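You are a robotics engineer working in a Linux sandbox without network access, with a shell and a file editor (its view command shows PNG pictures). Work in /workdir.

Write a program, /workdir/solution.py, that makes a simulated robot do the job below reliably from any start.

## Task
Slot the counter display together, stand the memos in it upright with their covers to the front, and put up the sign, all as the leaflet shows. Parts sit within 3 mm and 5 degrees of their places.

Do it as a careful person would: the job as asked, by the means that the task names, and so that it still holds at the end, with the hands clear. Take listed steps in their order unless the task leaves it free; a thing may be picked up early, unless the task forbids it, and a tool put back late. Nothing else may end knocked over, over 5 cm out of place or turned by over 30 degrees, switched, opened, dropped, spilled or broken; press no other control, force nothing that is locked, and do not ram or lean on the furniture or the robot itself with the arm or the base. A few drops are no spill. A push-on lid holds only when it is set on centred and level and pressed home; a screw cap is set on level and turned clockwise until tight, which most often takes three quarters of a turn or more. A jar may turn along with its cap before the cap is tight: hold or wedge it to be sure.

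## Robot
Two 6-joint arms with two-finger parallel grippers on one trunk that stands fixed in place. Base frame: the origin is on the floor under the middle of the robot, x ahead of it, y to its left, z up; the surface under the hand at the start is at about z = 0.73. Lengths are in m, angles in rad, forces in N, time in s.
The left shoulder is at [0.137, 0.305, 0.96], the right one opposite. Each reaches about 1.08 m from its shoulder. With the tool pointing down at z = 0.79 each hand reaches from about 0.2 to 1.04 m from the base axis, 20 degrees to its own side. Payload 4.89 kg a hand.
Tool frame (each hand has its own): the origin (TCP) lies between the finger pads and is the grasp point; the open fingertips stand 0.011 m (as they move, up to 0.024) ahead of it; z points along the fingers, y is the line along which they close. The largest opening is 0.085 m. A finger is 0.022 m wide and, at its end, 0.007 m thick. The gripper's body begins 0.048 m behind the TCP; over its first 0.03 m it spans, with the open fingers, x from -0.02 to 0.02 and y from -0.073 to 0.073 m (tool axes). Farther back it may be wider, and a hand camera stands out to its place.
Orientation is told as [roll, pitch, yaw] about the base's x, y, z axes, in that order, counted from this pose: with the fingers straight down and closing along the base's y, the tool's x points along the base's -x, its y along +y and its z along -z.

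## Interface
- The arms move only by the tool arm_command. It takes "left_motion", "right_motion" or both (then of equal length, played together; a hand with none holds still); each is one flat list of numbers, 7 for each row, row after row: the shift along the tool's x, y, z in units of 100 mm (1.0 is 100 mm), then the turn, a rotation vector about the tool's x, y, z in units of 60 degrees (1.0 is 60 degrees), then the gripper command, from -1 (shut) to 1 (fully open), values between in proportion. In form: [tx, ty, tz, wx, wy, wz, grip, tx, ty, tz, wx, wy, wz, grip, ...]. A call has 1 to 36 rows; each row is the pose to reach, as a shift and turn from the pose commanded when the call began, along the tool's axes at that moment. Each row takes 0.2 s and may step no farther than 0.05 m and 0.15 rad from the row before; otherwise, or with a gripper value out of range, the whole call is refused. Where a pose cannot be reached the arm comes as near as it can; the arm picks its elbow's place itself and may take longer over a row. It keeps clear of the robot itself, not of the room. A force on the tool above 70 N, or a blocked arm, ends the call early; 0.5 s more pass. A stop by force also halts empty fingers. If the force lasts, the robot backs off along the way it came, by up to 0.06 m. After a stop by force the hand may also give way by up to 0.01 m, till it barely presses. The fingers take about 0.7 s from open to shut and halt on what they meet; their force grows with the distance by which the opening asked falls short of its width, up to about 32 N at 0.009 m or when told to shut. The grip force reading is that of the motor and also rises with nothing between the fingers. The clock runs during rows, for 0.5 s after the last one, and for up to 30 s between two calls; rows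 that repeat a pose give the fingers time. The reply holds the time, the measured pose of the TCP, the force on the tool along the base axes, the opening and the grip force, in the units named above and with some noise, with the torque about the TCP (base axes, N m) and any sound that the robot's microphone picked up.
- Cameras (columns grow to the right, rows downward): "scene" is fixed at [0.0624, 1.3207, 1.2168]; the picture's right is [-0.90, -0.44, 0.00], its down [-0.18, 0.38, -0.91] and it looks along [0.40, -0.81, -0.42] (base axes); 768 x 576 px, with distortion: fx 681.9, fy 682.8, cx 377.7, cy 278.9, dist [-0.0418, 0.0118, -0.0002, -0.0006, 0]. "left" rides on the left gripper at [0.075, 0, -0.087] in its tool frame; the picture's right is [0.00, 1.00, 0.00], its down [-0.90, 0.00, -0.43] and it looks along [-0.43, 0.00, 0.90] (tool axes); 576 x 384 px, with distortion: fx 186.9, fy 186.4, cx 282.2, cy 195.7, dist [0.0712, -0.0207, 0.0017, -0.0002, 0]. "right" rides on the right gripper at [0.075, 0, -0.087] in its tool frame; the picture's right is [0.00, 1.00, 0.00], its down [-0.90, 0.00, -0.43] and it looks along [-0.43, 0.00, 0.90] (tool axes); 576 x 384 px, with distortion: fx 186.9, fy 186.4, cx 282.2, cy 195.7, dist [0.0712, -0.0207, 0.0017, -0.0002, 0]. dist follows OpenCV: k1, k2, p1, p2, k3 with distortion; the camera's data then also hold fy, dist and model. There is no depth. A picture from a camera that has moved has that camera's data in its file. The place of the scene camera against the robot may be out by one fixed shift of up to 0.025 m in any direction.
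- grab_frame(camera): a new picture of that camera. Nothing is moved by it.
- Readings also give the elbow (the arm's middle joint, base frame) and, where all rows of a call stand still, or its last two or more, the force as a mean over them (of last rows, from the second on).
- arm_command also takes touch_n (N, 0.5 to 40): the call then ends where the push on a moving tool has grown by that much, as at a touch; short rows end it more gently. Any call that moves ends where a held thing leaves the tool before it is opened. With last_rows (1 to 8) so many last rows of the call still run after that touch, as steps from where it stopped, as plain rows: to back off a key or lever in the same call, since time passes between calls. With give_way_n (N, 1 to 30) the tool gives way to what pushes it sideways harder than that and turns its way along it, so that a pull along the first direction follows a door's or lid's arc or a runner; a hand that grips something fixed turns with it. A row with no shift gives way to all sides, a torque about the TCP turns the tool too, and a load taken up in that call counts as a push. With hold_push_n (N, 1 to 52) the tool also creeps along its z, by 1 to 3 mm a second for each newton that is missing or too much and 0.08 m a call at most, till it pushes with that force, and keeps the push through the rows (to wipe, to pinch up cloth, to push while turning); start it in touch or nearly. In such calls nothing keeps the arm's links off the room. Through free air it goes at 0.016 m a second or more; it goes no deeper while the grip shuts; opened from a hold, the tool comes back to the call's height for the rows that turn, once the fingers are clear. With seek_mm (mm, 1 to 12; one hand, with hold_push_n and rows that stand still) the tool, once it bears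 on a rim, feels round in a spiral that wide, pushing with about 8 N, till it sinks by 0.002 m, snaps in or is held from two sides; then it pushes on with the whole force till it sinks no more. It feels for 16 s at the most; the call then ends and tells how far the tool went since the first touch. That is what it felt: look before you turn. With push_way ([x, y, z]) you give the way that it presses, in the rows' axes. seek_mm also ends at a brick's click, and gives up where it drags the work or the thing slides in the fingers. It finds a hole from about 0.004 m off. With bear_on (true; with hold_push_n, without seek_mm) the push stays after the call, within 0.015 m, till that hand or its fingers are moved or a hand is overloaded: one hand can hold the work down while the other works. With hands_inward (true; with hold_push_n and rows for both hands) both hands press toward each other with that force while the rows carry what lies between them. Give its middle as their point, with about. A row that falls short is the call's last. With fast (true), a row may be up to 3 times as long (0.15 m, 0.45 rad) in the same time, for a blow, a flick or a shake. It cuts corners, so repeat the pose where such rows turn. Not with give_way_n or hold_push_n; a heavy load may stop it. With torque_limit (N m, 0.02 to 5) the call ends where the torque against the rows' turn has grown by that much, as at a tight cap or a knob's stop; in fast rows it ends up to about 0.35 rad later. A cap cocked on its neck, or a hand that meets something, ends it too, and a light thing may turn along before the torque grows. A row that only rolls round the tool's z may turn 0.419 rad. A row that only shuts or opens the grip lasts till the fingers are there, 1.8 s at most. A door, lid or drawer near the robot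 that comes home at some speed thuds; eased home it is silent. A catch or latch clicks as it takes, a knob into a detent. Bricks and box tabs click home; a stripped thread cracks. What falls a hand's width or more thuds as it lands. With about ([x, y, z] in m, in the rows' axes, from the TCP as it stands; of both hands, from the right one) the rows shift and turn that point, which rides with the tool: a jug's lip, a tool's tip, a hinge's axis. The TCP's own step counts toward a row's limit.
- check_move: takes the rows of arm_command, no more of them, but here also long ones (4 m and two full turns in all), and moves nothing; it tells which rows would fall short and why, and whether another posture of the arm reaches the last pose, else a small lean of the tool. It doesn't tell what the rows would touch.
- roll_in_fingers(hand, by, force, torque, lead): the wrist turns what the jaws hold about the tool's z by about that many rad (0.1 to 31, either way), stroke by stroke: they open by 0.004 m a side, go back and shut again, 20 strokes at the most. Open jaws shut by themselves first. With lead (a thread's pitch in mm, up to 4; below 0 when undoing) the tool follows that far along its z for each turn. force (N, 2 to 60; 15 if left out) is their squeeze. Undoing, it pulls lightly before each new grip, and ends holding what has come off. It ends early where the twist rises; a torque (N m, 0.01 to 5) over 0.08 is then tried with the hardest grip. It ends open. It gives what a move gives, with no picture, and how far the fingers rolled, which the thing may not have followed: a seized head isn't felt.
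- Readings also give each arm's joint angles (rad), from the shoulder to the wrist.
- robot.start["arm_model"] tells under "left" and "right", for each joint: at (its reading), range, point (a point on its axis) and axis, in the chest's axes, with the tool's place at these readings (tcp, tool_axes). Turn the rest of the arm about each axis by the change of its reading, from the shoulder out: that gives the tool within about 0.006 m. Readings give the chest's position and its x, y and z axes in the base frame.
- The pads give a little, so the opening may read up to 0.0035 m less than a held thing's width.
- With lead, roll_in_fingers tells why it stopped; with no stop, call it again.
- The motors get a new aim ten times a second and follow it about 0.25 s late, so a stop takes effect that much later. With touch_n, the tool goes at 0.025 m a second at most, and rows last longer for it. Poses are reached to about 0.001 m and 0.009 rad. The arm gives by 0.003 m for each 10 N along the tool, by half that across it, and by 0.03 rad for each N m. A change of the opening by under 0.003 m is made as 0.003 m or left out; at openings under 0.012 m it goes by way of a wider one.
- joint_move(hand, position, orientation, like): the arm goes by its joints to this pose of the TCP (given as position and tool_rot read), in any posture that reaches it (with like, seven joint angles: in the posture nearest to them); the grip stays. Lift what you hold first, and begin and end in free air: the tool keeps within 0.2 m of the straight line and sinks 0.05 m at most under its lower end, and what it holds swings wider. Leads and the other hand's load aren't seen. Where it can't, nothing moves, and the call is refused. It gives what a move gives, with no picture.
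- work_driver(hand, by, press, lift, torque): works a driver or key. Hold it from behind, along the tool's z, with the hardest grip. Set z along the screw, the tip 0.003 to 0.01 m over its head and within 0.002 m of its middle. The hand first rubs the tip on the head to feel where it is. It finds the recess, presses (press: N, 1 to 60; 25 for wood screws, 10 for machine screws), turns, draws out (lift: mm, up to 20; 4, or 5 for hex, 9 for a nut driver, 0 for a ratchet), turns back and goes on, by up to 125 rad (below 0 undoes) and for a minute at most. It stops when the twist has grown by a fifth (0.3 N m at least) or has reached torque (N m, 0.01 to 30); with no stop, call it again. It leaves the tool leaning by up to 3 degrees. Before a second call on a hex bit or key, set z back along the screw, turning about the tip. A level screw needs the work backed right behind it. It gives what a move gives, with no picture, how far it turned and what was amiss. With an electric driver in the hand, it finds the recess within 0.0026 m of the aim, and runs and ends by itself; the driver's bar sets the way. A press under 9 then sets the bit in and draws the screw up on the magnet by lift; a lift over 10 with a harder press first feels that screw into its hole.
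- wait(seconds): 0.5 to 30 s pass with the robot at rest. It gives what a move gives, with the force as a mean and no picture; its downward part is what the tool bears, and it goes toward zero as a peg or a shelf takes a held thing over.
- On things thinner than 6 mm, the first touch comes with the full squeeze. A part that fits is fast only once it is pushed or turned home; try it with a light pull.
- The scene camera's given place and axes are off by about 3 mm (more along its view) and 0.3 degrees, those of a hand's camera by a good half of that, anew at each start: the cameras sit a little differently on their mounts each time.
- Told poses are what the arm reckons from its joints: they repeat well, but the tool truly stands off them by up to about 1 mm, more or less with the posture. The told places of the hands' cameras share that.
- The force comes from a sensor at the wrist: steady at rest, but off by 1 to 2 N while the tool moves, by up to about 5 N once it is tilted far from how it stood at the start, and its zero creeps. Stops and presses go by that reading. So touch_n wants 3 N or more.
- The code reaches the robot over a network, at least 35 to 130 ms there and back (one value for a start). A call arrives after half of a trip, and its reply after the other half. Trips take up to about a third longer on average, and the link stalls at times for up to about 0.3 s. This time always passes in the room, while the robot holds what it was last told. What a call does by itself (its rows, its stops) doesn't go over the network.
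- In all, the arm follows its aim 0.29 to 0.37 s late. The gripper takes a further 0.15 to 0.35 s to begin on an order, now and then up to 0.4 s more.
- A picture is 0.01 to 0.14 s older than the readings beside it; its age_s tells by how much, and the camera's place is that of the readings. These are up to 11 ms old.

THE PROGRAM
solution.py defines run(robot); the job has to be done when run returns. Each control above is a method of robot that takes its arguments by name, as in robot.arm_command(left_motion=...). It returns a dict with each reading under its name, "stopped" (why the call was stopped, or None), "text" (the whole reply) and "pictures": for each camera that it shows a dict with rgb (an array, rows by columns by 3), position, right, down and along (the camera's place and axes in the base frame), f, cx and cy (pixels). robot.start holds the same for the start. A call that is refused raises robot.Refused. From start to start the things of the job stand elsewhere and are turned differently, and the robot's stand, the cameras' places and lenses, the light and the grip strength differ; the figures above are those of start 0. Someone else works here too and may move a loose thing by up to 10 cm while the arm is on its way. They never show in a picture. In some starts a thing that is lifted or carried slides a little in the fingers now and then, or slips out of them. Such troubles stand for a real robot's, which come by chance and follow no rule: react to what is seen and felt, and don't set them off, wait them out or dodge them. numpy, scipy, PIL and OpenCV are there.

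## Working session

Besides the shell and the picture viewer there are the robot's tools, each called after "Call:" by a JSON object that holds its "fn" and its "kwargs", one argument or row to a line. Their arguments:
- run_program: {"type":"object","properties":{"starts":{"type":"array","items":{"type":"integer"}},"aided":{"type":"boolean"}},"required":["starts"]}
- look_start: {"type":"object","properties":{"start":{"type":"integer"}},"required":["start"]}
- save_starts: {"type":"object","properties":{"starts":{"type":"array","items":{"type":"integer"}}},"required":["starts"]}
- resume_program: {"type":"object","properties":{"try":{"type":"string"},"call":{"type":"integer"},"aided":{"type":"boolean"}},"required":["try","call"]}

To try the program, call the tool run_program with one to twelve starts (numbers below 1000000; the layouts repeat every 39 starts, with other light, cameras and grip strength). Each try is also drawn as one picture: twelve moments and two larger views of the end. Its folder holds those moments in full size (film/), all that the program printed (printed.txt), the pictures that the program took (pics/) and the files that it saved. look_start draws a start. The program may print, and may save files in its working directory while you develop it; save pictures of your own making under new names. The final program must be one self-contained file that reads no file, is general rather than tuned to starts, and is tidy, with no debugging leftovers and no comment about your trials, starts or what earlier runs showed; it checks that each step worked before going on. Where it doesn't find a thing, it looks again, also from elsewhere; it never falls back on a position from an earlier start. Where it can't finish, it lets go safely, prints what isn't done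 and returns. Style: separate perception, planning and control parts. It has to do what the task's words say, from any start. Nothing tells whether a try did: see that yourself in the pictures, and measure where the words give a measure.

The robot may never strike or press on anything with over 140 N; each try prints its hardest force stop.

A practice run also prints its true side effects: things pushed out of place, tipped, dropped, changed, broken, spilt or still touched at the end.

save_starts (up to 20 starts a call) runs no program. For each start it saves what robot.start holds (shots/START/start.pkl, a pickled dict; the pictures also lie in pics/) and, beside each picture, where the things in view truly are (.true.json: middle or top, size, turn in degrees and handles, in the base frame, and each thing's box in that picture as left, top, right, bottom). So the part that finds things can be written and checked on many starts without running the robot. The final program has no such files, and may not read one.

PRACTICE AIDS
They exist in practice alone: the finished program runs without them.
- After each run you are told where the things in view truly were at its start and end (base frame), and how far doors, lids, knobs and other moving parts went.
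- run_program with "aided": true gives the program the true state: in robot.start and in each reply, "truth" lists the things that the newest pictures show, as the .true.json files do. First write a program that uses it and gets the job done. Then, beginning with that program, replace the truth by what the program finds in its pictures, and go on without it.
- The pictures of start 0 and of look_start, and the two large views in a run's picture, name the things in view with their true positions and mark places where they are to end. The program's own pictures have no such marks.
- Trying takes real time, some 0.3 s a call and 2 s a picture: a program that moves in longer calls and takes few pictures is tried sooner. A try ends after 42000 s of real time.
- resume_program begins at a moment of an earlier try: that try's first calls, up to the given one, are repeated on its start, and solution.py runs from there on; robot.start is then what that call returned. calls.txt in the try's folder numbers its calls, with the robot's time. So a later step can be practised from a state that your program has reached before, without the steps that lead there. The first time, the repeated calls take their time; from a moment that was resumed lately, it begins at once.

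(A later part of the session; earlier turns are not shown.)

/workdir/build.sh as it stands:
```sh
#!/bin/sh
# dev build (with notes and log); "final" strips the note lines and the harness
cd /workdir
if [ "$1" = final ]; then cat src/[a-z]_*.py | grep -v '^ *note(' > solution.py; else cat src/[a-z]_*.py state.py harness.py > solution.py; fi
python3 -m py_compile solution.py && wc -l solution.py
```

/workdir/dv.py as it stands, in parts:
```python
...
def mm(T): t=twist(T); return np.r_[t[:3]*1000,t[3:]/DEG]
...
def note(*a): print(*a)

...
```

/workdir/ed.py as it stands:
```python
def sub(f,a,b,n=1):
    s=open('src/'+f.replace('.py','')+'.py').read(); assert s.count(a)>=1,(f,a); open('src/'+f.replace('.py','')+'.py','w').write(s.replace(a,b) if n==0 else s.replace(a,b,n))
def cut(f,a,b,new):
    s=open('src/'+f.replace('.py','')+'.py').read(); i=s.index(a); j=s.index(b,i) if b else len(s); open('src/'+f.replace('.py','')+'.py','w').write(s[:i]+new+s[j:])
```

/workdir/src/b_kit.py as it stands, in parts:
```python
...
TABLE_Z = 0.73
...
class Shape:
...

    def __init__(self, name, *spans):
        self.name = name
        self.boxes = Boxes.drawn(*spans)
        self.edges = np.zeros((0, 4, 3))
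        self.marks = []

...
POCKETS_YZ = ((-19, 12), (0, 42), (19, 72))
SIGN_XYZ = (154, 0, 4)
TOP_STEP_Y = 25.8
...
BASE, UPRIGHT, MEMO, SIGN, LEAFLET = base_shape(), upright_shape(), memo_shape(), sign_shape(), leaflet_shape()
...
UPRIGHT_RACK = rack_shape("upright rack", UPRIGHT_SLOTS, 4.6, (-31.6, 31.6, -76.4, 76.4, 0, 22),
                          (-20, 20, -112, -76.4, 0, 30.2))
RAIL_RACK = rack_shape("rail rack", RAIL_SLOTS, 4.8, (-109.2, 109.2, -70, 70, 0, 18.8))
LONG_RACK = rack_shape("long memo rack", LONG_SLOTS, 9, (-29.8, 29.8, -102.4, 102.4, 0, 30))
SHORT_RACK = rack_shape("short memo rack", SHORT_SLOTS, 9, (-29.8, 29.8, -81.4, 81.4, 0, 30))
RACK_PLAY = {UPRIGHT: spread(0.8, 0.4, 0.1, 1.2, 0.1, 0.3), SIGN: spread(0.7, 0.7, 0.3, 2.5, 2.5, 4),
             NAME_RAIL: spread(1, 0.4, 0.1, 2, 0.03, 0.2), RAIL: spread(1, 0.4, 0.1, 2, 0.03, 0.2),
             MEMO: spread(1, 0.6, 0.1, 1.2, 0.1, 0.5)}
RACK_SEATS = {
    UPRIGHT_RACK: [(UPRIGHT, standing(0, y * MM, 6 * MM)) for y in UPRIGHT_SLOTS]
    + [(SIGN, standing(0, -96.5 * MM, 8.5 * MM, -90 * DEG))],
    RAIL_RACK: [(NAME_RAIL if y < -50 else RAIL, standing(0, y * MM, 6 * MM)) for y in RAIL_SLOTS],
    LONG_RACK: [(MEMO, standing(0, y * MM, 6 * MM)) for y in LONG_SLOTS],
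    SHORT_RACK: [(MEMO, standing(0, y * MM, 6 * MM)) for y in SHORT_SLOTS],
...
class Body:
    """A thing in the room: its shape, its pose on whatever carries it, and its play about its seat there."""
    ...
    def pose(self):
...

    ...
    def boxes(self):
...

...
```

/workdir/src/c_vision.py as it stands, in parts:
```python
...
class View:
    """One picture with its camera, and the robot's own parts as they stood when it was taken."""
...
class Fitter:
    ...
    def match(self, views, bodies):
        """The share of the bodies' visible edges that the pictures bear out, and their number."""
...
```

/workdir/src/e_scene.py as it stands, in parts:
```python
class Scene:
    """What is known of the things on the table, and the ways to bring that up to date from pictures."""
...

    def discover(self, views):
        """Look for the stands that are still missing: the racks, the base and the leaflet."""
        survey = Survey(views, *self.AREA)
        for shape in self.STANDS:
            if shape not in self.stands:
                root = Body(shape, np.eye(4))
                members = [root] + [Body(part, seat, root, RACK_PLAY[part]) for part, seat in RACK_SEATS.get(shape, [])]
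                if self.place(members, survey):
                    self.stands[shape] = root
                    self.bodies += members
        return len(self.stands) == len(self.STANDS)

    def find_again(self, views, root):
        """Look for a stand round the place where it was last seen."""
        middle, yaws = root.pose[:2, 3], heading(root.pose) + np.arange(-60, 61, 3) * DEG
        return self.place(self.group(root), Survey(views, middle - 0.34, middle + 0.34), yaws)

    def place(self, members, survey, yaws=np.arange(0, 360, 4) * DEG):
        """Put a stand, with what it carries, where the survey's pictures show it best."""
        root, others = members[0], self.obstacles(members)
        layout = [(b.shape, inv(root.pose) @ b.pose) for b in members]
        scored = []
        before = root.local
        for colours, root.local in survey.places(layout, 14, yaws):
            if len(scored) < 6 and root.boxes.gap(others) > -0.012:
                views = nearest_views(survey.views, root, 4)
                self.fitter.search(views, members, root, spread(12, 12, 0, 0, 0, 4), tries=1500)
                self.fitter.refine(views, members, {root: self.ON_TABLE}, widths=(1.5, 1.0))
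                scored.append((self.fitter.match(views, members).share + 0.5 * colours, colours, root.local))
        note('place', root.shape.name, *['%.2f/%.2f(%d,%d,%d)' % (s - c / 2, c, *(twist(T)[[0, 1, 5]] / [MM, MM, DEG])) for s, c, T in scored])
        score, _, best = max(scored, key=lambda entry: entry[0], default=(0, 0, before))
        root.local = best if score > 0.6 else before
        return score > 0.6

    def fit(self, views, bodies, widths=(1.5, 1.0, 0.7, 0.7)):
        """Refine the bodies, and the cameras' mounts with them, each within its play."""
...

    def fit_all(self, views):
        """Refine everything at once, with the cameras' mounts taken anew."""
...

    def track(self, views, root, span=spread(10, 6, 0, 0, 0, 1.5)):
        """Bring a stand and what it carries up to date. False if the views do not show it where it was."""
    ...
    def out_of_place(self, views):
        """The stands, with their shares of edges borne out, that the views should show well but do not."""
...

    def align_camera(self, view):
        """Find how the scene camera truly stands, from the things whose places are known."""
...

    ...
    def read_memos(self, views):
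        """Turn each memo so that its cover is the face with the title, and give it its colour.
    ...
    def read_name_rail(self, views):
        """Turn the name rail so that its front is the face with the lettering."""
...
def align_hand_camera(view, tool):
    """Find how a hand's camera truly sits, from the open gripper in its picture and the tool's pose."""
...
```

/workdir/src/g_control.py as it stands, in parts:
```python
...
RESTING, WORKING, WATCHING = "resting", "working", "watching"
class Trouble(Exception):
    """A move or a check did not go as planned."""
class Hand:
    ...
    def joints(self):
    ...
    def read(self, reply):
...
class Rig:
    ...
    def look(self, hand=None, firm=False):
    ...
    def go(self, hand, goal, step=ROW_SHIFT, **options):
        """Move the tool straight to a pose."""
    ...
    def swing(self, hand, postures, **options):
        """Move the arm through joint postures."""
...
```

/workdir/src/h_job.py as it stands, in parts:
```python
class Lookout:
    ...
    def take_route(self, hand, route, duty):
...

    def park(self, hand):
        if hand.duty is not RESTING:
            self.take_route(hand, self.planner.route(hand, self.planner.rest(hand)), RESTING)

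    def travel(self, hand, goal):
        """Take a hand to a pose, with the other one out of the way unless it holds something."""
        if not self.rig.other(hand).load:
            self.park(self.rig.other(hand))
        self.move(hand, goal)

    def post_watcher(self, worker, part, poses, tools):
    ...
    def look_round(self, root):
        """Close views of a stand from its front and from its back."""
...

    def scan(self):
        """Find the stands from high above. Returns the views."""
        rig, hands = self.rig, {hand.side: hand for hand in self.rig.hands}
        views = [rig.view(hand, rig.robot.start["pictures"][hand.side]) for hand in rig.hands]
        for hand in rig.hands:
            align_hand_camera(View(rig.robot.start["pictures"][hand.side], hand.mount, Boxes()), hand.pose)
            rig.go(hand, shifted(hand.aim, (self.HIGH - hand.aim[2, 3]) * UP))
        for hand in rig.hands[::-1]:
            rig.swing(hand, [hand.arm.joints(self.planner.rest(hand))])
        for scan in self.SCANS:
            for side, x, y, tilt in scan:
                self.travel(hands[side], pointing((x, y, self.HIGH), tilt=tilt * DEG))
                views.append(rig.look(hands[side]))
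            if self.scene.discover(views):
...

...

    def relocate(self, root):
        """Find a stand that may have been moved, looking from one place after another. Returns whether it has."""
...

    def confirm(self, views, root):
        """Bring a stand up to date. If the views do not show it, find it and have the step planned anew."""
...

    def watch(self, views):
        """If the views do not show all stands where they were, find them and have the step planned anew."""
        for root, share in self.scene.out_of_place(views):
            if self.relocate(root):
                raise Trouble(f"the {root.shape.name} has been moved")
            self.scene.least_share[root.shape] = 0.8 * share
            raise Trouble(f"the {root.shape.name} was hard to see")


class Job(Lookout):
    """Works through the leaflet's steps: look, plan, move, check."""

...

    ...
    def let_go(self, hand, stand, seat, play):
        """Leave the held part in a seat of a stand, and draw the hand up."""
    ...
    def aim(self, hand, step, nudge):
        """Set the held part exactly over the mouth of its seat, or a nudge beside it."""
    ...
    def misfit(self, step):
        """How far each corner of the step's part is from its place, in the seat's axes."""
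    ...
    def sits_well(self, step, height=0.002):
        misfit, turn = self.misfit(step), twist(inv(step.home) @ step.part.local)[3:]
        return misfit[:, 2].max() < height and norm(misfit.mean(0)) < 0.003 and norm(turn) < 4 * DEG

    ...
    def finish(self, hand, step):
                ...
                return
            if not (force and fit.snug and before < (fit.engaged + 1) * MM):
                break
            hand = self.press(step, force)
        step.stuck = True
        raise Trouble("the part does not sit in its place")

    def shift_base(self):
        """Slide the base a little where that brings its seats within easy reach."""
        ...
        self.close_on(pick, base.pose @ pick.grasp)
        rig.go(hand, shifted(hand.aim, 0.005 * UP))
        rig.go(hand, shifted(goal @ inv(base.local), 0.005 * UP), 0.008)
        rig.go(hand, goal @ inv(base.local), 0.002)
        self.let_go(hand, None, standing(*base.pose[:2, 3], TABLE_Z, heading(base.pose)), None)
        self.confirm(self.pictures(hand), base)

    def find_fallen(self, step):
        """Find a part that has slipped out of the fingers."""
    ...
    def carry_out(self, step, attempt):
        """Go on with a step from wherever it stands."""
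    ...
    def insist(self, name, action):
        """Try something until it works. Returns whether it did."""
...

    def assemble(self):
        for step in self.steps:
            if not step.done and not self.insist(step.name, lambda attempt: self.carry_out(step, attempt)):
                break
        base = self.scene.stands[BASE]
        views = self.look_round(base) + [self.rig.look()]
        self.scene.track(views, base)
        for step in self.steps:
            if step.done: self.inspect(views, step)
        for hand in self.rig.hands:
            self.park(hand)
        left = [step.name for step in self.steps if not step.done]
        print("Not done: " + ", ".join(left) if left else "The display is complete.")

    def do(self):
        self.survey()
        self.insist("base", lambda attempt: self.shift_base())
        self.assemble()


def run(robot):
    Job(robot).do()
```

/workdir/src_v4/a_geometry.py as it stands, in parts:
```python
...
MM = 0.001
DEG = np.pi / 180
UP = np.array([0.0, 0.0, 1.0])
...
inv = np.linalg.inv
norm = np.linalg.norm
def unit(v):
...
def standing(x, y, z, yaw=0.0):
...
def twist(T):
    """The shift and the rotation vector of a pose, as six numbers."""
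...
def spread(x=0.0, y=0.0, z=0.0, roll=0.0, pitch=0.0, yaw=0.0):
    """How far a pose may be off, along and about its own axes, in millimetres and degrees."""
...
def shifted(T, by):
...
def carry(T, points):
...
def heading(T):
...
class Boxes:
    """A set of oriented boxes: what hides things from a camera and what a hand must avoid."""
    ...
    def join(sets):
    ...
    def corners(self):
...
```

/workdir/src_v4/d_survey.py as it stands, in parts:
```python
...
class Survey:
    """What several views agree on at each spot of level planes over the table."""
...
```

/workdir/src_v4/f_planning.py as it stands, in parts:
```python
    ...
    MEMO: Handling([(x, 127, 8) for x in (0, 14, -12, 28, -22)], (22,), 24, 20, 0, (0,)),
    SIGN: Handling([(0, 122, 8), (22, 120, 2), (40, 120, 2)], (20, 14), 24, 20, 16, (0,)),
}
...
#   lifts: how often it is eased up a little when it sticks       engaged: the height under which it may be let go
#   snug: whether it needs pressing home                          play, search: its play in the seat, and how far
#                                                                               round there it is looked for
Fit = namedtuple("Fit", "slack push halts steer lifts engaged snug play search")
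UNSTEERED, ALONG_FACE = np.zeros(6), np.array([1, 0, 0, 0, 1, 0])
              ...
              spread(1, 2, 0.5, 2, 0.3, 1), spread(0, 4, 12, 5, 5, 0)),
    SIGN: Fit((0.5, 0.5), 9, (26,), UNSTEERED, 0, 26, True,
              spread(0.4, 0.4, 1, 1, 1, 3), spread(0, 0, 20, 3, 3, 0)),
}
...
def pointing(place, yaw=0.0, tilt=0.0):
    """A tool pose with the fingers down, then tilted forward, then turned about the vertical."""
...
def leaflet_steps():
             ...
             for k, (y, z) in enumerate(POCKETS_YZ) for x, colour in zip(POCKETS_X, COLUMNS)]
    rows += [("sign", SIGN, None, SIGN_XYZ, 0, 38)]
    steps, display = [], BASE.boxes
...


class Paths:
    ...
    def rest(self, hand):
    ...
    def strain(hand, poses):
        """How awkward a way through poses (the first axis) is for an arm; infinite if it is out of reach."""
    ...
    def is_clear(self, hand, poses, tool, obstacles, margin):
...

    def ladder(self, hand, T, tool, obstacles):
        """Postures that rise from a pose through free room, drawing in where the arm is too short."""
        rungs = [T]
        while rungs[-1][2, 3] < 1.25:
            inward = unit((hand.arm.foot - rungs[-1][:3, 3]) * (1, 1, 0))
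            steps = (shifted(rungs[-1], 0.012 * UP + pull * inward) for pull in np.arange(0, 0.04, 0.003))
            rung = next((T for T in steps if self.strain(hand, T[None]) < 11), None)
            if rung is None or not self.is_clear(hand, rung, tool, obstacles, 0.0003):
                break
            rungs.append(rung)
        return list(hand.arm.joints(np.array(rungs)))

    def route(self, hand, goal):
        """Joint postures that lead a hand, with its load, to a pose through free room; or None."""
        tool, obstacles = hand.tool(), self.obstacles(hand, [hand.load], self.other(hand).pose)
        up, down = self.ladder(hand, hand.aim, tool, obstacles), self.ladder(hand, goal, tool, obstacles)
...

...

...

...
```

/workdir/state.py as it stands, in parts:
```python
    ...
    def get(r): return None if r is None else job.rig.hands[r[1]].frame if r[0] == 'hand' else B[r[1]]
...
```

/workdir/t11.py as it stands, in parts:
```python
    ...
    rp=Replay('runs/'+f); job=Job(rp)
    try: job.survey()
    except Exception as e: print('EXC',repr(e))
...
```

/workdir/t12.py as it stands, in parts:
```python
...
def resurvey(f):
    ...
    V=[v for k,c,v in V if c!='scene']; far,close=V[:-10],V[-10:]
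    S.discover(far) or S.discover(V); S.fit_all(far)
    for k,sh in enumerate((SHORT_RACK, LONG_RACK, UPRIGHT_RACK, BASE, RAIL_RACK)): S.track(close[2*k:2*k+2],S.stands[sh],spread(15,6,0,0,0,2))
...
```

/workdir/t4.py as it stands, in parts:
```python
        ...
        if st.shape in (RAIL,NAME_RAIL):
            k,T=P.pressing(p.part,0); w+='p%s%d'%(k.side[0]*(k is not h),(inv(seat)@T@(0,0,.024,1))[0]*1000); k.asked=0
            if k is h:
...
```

```bash
cd /workdir && python3 - <<'E'
from ed import *
sub('b_kit','SIGN_XYZ = (154, 0, 4)','SIGN_XYZ = (154, 0, 16)')
sub('f_planning','(20, 14), 24, 20, 16, (0,))','(20, 14), 24, 20, 10, (0,))')
sub('f_planning','''    SIGN: Fit((0.5, 0.5), 9, (26,), UNSTEERED, 0, 26, True,
              spread(0.4, 0.4, 1, 1, 1, 3), spread(0, 0, 20, 3, 3, 0)),''','''    SIGN: Fit((0.5, 0.5), 7, (14,), UNSTEERED, 0, 14, False,
              spread(0.4, 0.4, 0.7, 1, 1, 3), spread(0, 0, 14, 3, 3, 0)),''')
sub('f_planning','SIGN_XYZ, 0, 38)]','SIGN_XYZ, 0, 26)]')
sub('f_planning','#   snug: whether it needs pressing home   ','#   snug: whether it tends to stay high    ')
# ladder: draw in under whatever is overhead
cut('f_planning','    def ladder(self','    def route(self','''    def ladder(self, hand, T, tool, obstacles):
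        """Postures that rise from a pose through free room, drawing in where the arm is too short or roofed over."""
        rungs = [T]
        while rungs[-1][2, 3] < 1.25 and len(rungs) < 60:
            inward = unit((hand.arm.foot - rungs[-1][:3, 3]) * (1, 1, 0))
            steps = (shifted(rungs[-1], 0.012 * UP + pull * inward) for pull in np.arange(0, 0.04, 0.003))
            rung = next((T for T in steps if self.strain(hand, T[None]) < 11), None)
            if rung is None or not self.is_clear(hand, rung, tool, obstacles, 0.0003):
                rung = shifted(rungs[-1], 0.012 * inward)
                if self.strain(hand, rung[None]) > 11 or not self.is_clear(hand, rung, tool, obstacles, 0.015):
                    break
            rungs.append(rung)
        return list(hand.arm.joints(np.array(rungs)))

''')
cut('h_job','    SCANS = ','    def __init__','''    SCANS = ((("right", 0.42, -0.28, 0, 5), ("right", 0.62, -0.14, 0, 15), ("right", 0.42, 0.06, 0, 5),
              ("left", 0.36, 0.58, 0, 5), ("left", 0.54, 0.60, 0, 0), ("left", 0.64, 0.20, 0, 20), ("left", 0.45, 0.28, 0, 0)),
             (("left", 0.56, 0.42, 0, 10), ("left", 0.42, 0.72, 0, 0), ("left", 0.70, 0.26, 0, 10), ("left", 0.32, 0.40, 0, 15),
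              ("right", 0.56, 0.04, 0, 10), ("right", 0.70, 0.0, -45, 15), ("right", 0.62, -0.32, 0, 0)))
    HIGH = 1.16

''')
cut('h_job','    def park(self','    def travel(self','''    def park(self, hand):
        """Take a hand to its rest; the other one goes first if it bars the way."""
        if hand.duty is not RESTING:
            route, other = self.planner.route(hand, self.planner.rest(hand)), self.rig.other(hand)
            if route is None:
                self.take_route(other, self.planner.route(other, self.planner.rest(other)), RESTING)
                route = self.planner.route(hand, self.planner.rest(hand))
            self.take_route(hand, route, RESTING)

''')
cut('h_job','    def scan(self','    def relocate(self','''    def get_up(self):
        """Calibrate the hands' cameras, and raise the arms from where they start."""
        rig = self.rig
        for hand in rig.hands:
            align_hand_camera(View(rig.robot.start["pictures"][hand.side], hand.mount, Boxes()), hand.pose)
            rig.go(hand, shifted(hand.aim, (self.HIGH - hand.aim[2, 3]) * UP))
        for hand in rig.hands[::-1]:
            rig.swing(hand, [hand.arm.joints(self.planner.rest(hand))])

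    def scan(self, attempt):
        """Find the stands from high above, from other spots at each attempt. Returns the views."""
        hands, views = {hand.side: hand for hand in self.rig.hands}, []
        aside = 0.03 * min(attempt, 1) * np.array([np.cos(2.4 * attempt), np.sin(2.4 * attempt), 0])
        self.scene.forget()
        for scan in self.SCANS:
            for side, x, y, yaw, tilt in scan:
                self.travel(hands[side], pointing(aside + (x, y, self.HIGH), yaw * DEG, tilt * DEG))
                views.append(self.rig.look(hands[side]))
            if self.scene.discover(views, max(0.52, 0.6 - 0.03 * attempt)):
                return views
        raise Trouble("not found: " + ", ".join(s.name for s in Scene.STANDS if s not in self.scene.stands))

    def survey(self, attempt):
        """Find everything, take a close look at the parts, and calibrate the scene camera."""
        scene, far, close = self.scene, self.scan(attempt), []
        scene.fit_all(far)
        for shape in (SHORT_RACK, LONG_RACK, UPRIGHT_RACK, BASE, RAIL_RACK):
            root = scene.stands[shape]
            views = self.look_round(root)
            if not scene.track(views, root, spread(15, 6, 0, 0, 0, 2)):
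                self.relocate(root)
                far, views = [], self.look_round(root)
            close += views
        scene.read_memos(close)
        scene.read_name_rail(close)
        scene.fit_all(far + close)
        note('mounts', *[mm(h.mount.local) for h in self.rig.hands], *scene.fitter.match(close, scene.bodies))
        note('found', *[x for b in scene.stands.values() for x in (b.shape.name[:2], mm(b.local)[[0, 1, 5]].round(), scene.fitter.match(close, [b]).share)])
        for hand in self.rig.hands:
            self.park(hand)
        scene.align_camera(self.rig.look())
        self.rig.calibrated = True

''')
cut('h_job','    def watch(self','class Job','''    def watch(self, views):
        """If the views do not show all stands where they were, find them and have the step planned anew."""
        for root, share in self.scene.out_of_place(views):
            least, self.scene.least_share[root.shape] = self.scene.least_share[root.shape], 0.8 * share
            if self.relocate(root):
                self.scene.least_share[root.shape] = least
                raise Trouble(f"the {root.shape.name} has been moved")
            raise Trouble(f"the {root.shape.name} was hard to see")


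''')
cut('e_scene','    def discover(self','    def find_again','''    def forget(self):
        self.bodies.clear()
        self.stands.clear()

    def discover(self, views, enough):
        """Look for the stands that are still missing: the racks, the base and the leaflet."""
        survey = Survey(views, *self.AREA)
        for shape in self.STANDS:
            if shape not in self.stands:
                root = Body(shape, np.eye(4))
                members = [root] + [Body(part, seat, root, RACK_PLAY[part]) for part, seat in RACK_SEATS.get(shape, [])]
                if self.place(members, survey, np.arange(0, 360, 4) * DEG, enough):
                    self.stands[shape] = root
                    self.bodies += members
        return len(self.stands) == len(self.STANDS)

''')
sub('e_scene','middle + 0.34), yaws)','middle + 0.34), yaws, 0.6)')
sub('e_scene','''survey, yaws=np.arange(0, 360, 4) * DEG):
        """Put a stand, with what it carries, where the survey's pictures show it best."""''','''survey, yaws, enough):
        """Put a stand, with what it carries, where the survey's pictures show it best, if that scores enough."""''')
sub('e_scene','''best if score > 0.6 else before
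        return score > 0.6''','''best if score > enough else before
        return score > enough''')
sub('h_job','''        misfit, turn = self.misfit(step), twist(inv(step.home) @ step.part.local)[3:]
        return misfit[:, 2].max() < height and norm(misfit.mean(0)) < 0.003 and norm(turn) < 4 * DEG''','''        error, middle = inv(step.home) @ step.part.local, step.shape.boxes.corners()[:, 2].max() / 2 * UP
        return (self.misfit(step)[:, 2].max() < height and norm(carry(error, middle) - middle) < 0.003
                and norm(twist(error)[3:]) < 4 * DEG)''')
sub('h_job','''            if not (force and fit.snug and before < (fit.engaged + 1) * MM):
                break''','''            if not (force and before < (fit.engaged + 1) * MM):
                break''')
sub('h_job','''        step.stuck = True
''','''        step.stuck = not any(later.done for later in self.steps[self.steps.index(step):])
''')
cut('h_job','    def assemble(self','def run(','''    def assemble(self):
        """Work through the steps that are still open, in their order. Returns whether all were done."""
        return all(step.done or self.insist(step.name, lambda attempt: self.carry_out(step, attempt))
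                   for step in self.steps)

    def review(self):
        """Look the display over, and open the steps again whose parts are no longer to be seen in it."""
        base = self.scene.stands[BASE]
        views = self.look_round(base) + [self.rig.look()]
        self.confirm(views, base)
        for step in self.steps:
            share, count = self.scene.fitter.match(views, [step.part])
            note('review', step.name, share, count)
            step.done = count < 30 or share > 0.3

    def clear_away(self):
        for hand in self.rig.hands:
            self.park(hand)

    def do(self):
        self.get_up()
        if self.insist("survey", self.survey):
            self.insist("base", lambda attempt: self.shift_base())
            if self.assemble() and self.insist("last look", lambda attempt: self.review()):
                self.assemble()
        self.insist("clearing away", lambda attempt: self.clear_away())
        left = [step.name for step in self.steps if not step.done]
        print("Not done: " + ", ".join(left) if left else "The display is complete.")


''')
s=open('t12.py').read().replace('S.discover(far) or S.discover(V)','S.discover(far,.6) or S.discover(V,.6)'); open('t12.py','w').write(s)
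E
./build.sh; sed -i 's/P.pressing(p.part,0)/P.pressing(p.part,0,.01)/' t4.py; (python3 t4.py 1 7 12 15 > o1.txt 2>&1 & python3 t4.py 17 34 4 24 > o2.txt 2>&1; wait); cat o1.txt o2.txt | cut -c1-330
```

```text
2131 solution.py
1 34s [r0 -36 26 -3] L{27,0.8} L{27,0.9} L4{27,0.9} L8{27,0.9} L4+2{37,0.5}p9 L12+2{35,0.8}p0 L20{34,0.7}p0 L24+10{34,0.7}p0 R{26,0.9} R{27,0.9} R16{21,0.9} R{26,0.9} R{27,0.9} R16{21,0.9} R{27,0.9} R{28,0.9} R12{28,0.9} L12{25,0.9}
7 24s L24{27,0.9} L16{28,0.9} R{27,0.8} R{27,0.9} L20+4{35,0.8}p0 L32+4{-}p9 L48{-}p9 L44@-109>R+12{20,0.9}p0 R20{26,0.9} R{27,0.9} R{27,0.9} R20{26,0.9} R4{27,0.9} R{27,0.9} R20{27,0.9} R4{28,0.9} R{28,0.8} R{28,0.9}
12 20s [r0 3 -41 22] L{26,0.9} L8{29,0.8} R{27,0.8} R{27,0.9} L20+4{35,0.9}p0 L20+4{26,0.8}p9 L28{26,0.9}p9 L24+10{26,0.9}p9 R{26,0.9} R{27,0.9} R{27,0.9} R{26,0.9} R{27,0.9} R{27,0.9} R8{21,0.9} NOROUTE R{28,0.9} R{28,0.9} R{28,0.8}
15 37s [l0 -27 23 8] L{36,0.8} L{27,0.9} L4{35,0.9} L12{35,0.9} L16@-65+4{37,0.4}p9 L32+4{35,0.7}p0 L28@-65{34,0.7}p0 L20@-78+10{34,0.7}p0 R{26,0.9} R12{27,0.9} R32{21,0.9} R{26,0.9} R16{21,0.9} R36{21,0.9} R{27,0.9} R12{28,0.9} R32{22,0.8} L20+8{-}
17 30s [r8 -61 50 -59] L{27,0.9} L{27,0.9} R4{28,0.9} R20{28,0.9} L24+4{27,0.9}p9 L28+4{26,0.9}p9 L32{26,0.8}p9 L24+10{26,0.9}p9 L{27,0.8} R{27,0.8} R{27,0.8} R{26,0.9} R{27,0.8} R4{27,0.8} R{27,0.9} R{28,0.8} R4{27,0.7} R4{25,0.9}
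34 23s L48{27,0.9} R{27,0.7} R{27,0.8} R{27,0.8} L20@-76>R12+2{27,0.9}p0 L24@-76+4{35,0.7}p8 L40{34,0.8}p8 L40+10{34,0.6}p8 R12{26,0.9} R{27,0.9} R{27,0.9} R12{26,0.9} R{27,0.9} R{27,0.9} R16{27,0.8} R{28,0.9} R{28,0.9} R{29,0.9}
4 13s L{27,0.9} L{28,0.9} L{28,0.9} L{35,0.9} L+2{36,0.6}p0 L+2{35,0.6}p0 L{34,0.6}p0 L+12{34,0.5}p0 L{34,0.7} L{35,0.7} L{35,0.5} L{34,0.7} L{35,0.7} L{35,0.5} L{35,0.7} L{28,0.7} L{28,0.5} L{35,0.5}
24 21s [r0 24 -35 11] L24{27,0.9} L12{28,0.9} L4{35,0.9} L{28,0.7} L16+4{36,0.8}p0 L20+4{35,0.8}p0 L20{26,0.6}p9 L20+10{34,0.7}p9 R8{27,0.9} R{27,0.9} R{27,0.9} R12{26,0.9} R{27,0.9} R{27,0.9} R12{27,0.9} R{28,0.9} R{28,0.9} R{28,0.9}
```

```bash
cd /workdir && python3 - <<'E'
from ed import *
sub('h_job','''        rig.go(hand, shifted(hand.aim, 0.005 * UP))
        rig.go(hand, shifted(goal @ inv(base.local), 0.005 * UP), 0.008)
        rig.go(hand, goal @ inv(base.local), 0.002)
        self.let_go(hand, None, standing(*base.pose[:2, 3], TABLE_Z, heading(base.pose)), None)
''','''        try:
            rig.go(hand, shifted(hand.aim, 0.005 * UP))
            rig.go(hand, shifted(goal @ inv(base.local), 0.005 * UP), 0.008)
            rig.go(hand, goal @ inv(base.local), 0.002)
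        finally:
            self.let_go(hand, None, standing(*base.pose[:2, 3], TABLE_Z, heading(base.pose)), None)
''')
E
./build.sh; python3 t11.py 015_start156 | tail -12 | cut -c1-150
```

```text
2133 solution.py
EXC TypeError("Lookout.survey() missing 1 required positional argument: 'attempt'")
015_start156
   memo
```

```bash
cd /workdir && sed -i 's/try: job.survey()/try: job.get_up(); job.survey(0)/; s/a\[0\] in(.fingers.,/a[0] in("found","fingers",/; /print(.   memo/d' t11.py && python3 t11.py 015_start156 | grep -v track | cut -c1-250
```

```text
015_start156
   fingers [ 0.35 -0.7   1.33 -0.04  0.01  0.07] 0.59 138
   fingers [-0.44  0.66  0.5   0.06 -0.    0.05] 0.95 138
   lettering 0.07 0.01
   mounts [ 0.79 -0.29  2.18 -0.1  -0.14  0.09] [-0.41  1.33  0.72 -0.1   0.04 -0.04] 0.67 13966
   found ra [513. 865. -18.] 0.58 lo [436. 280. -99.] 0.66 sh [413. 151. -72.] 0.63 up [335. 576.  -2.] 0.57 ba [534. 548.  69.] 0.73 le [681. 444. -95.] 0.41
   scene camera [-16.17  -1.45  -6.88   0.05  -0.1   -0.14] 0.67 3220
```

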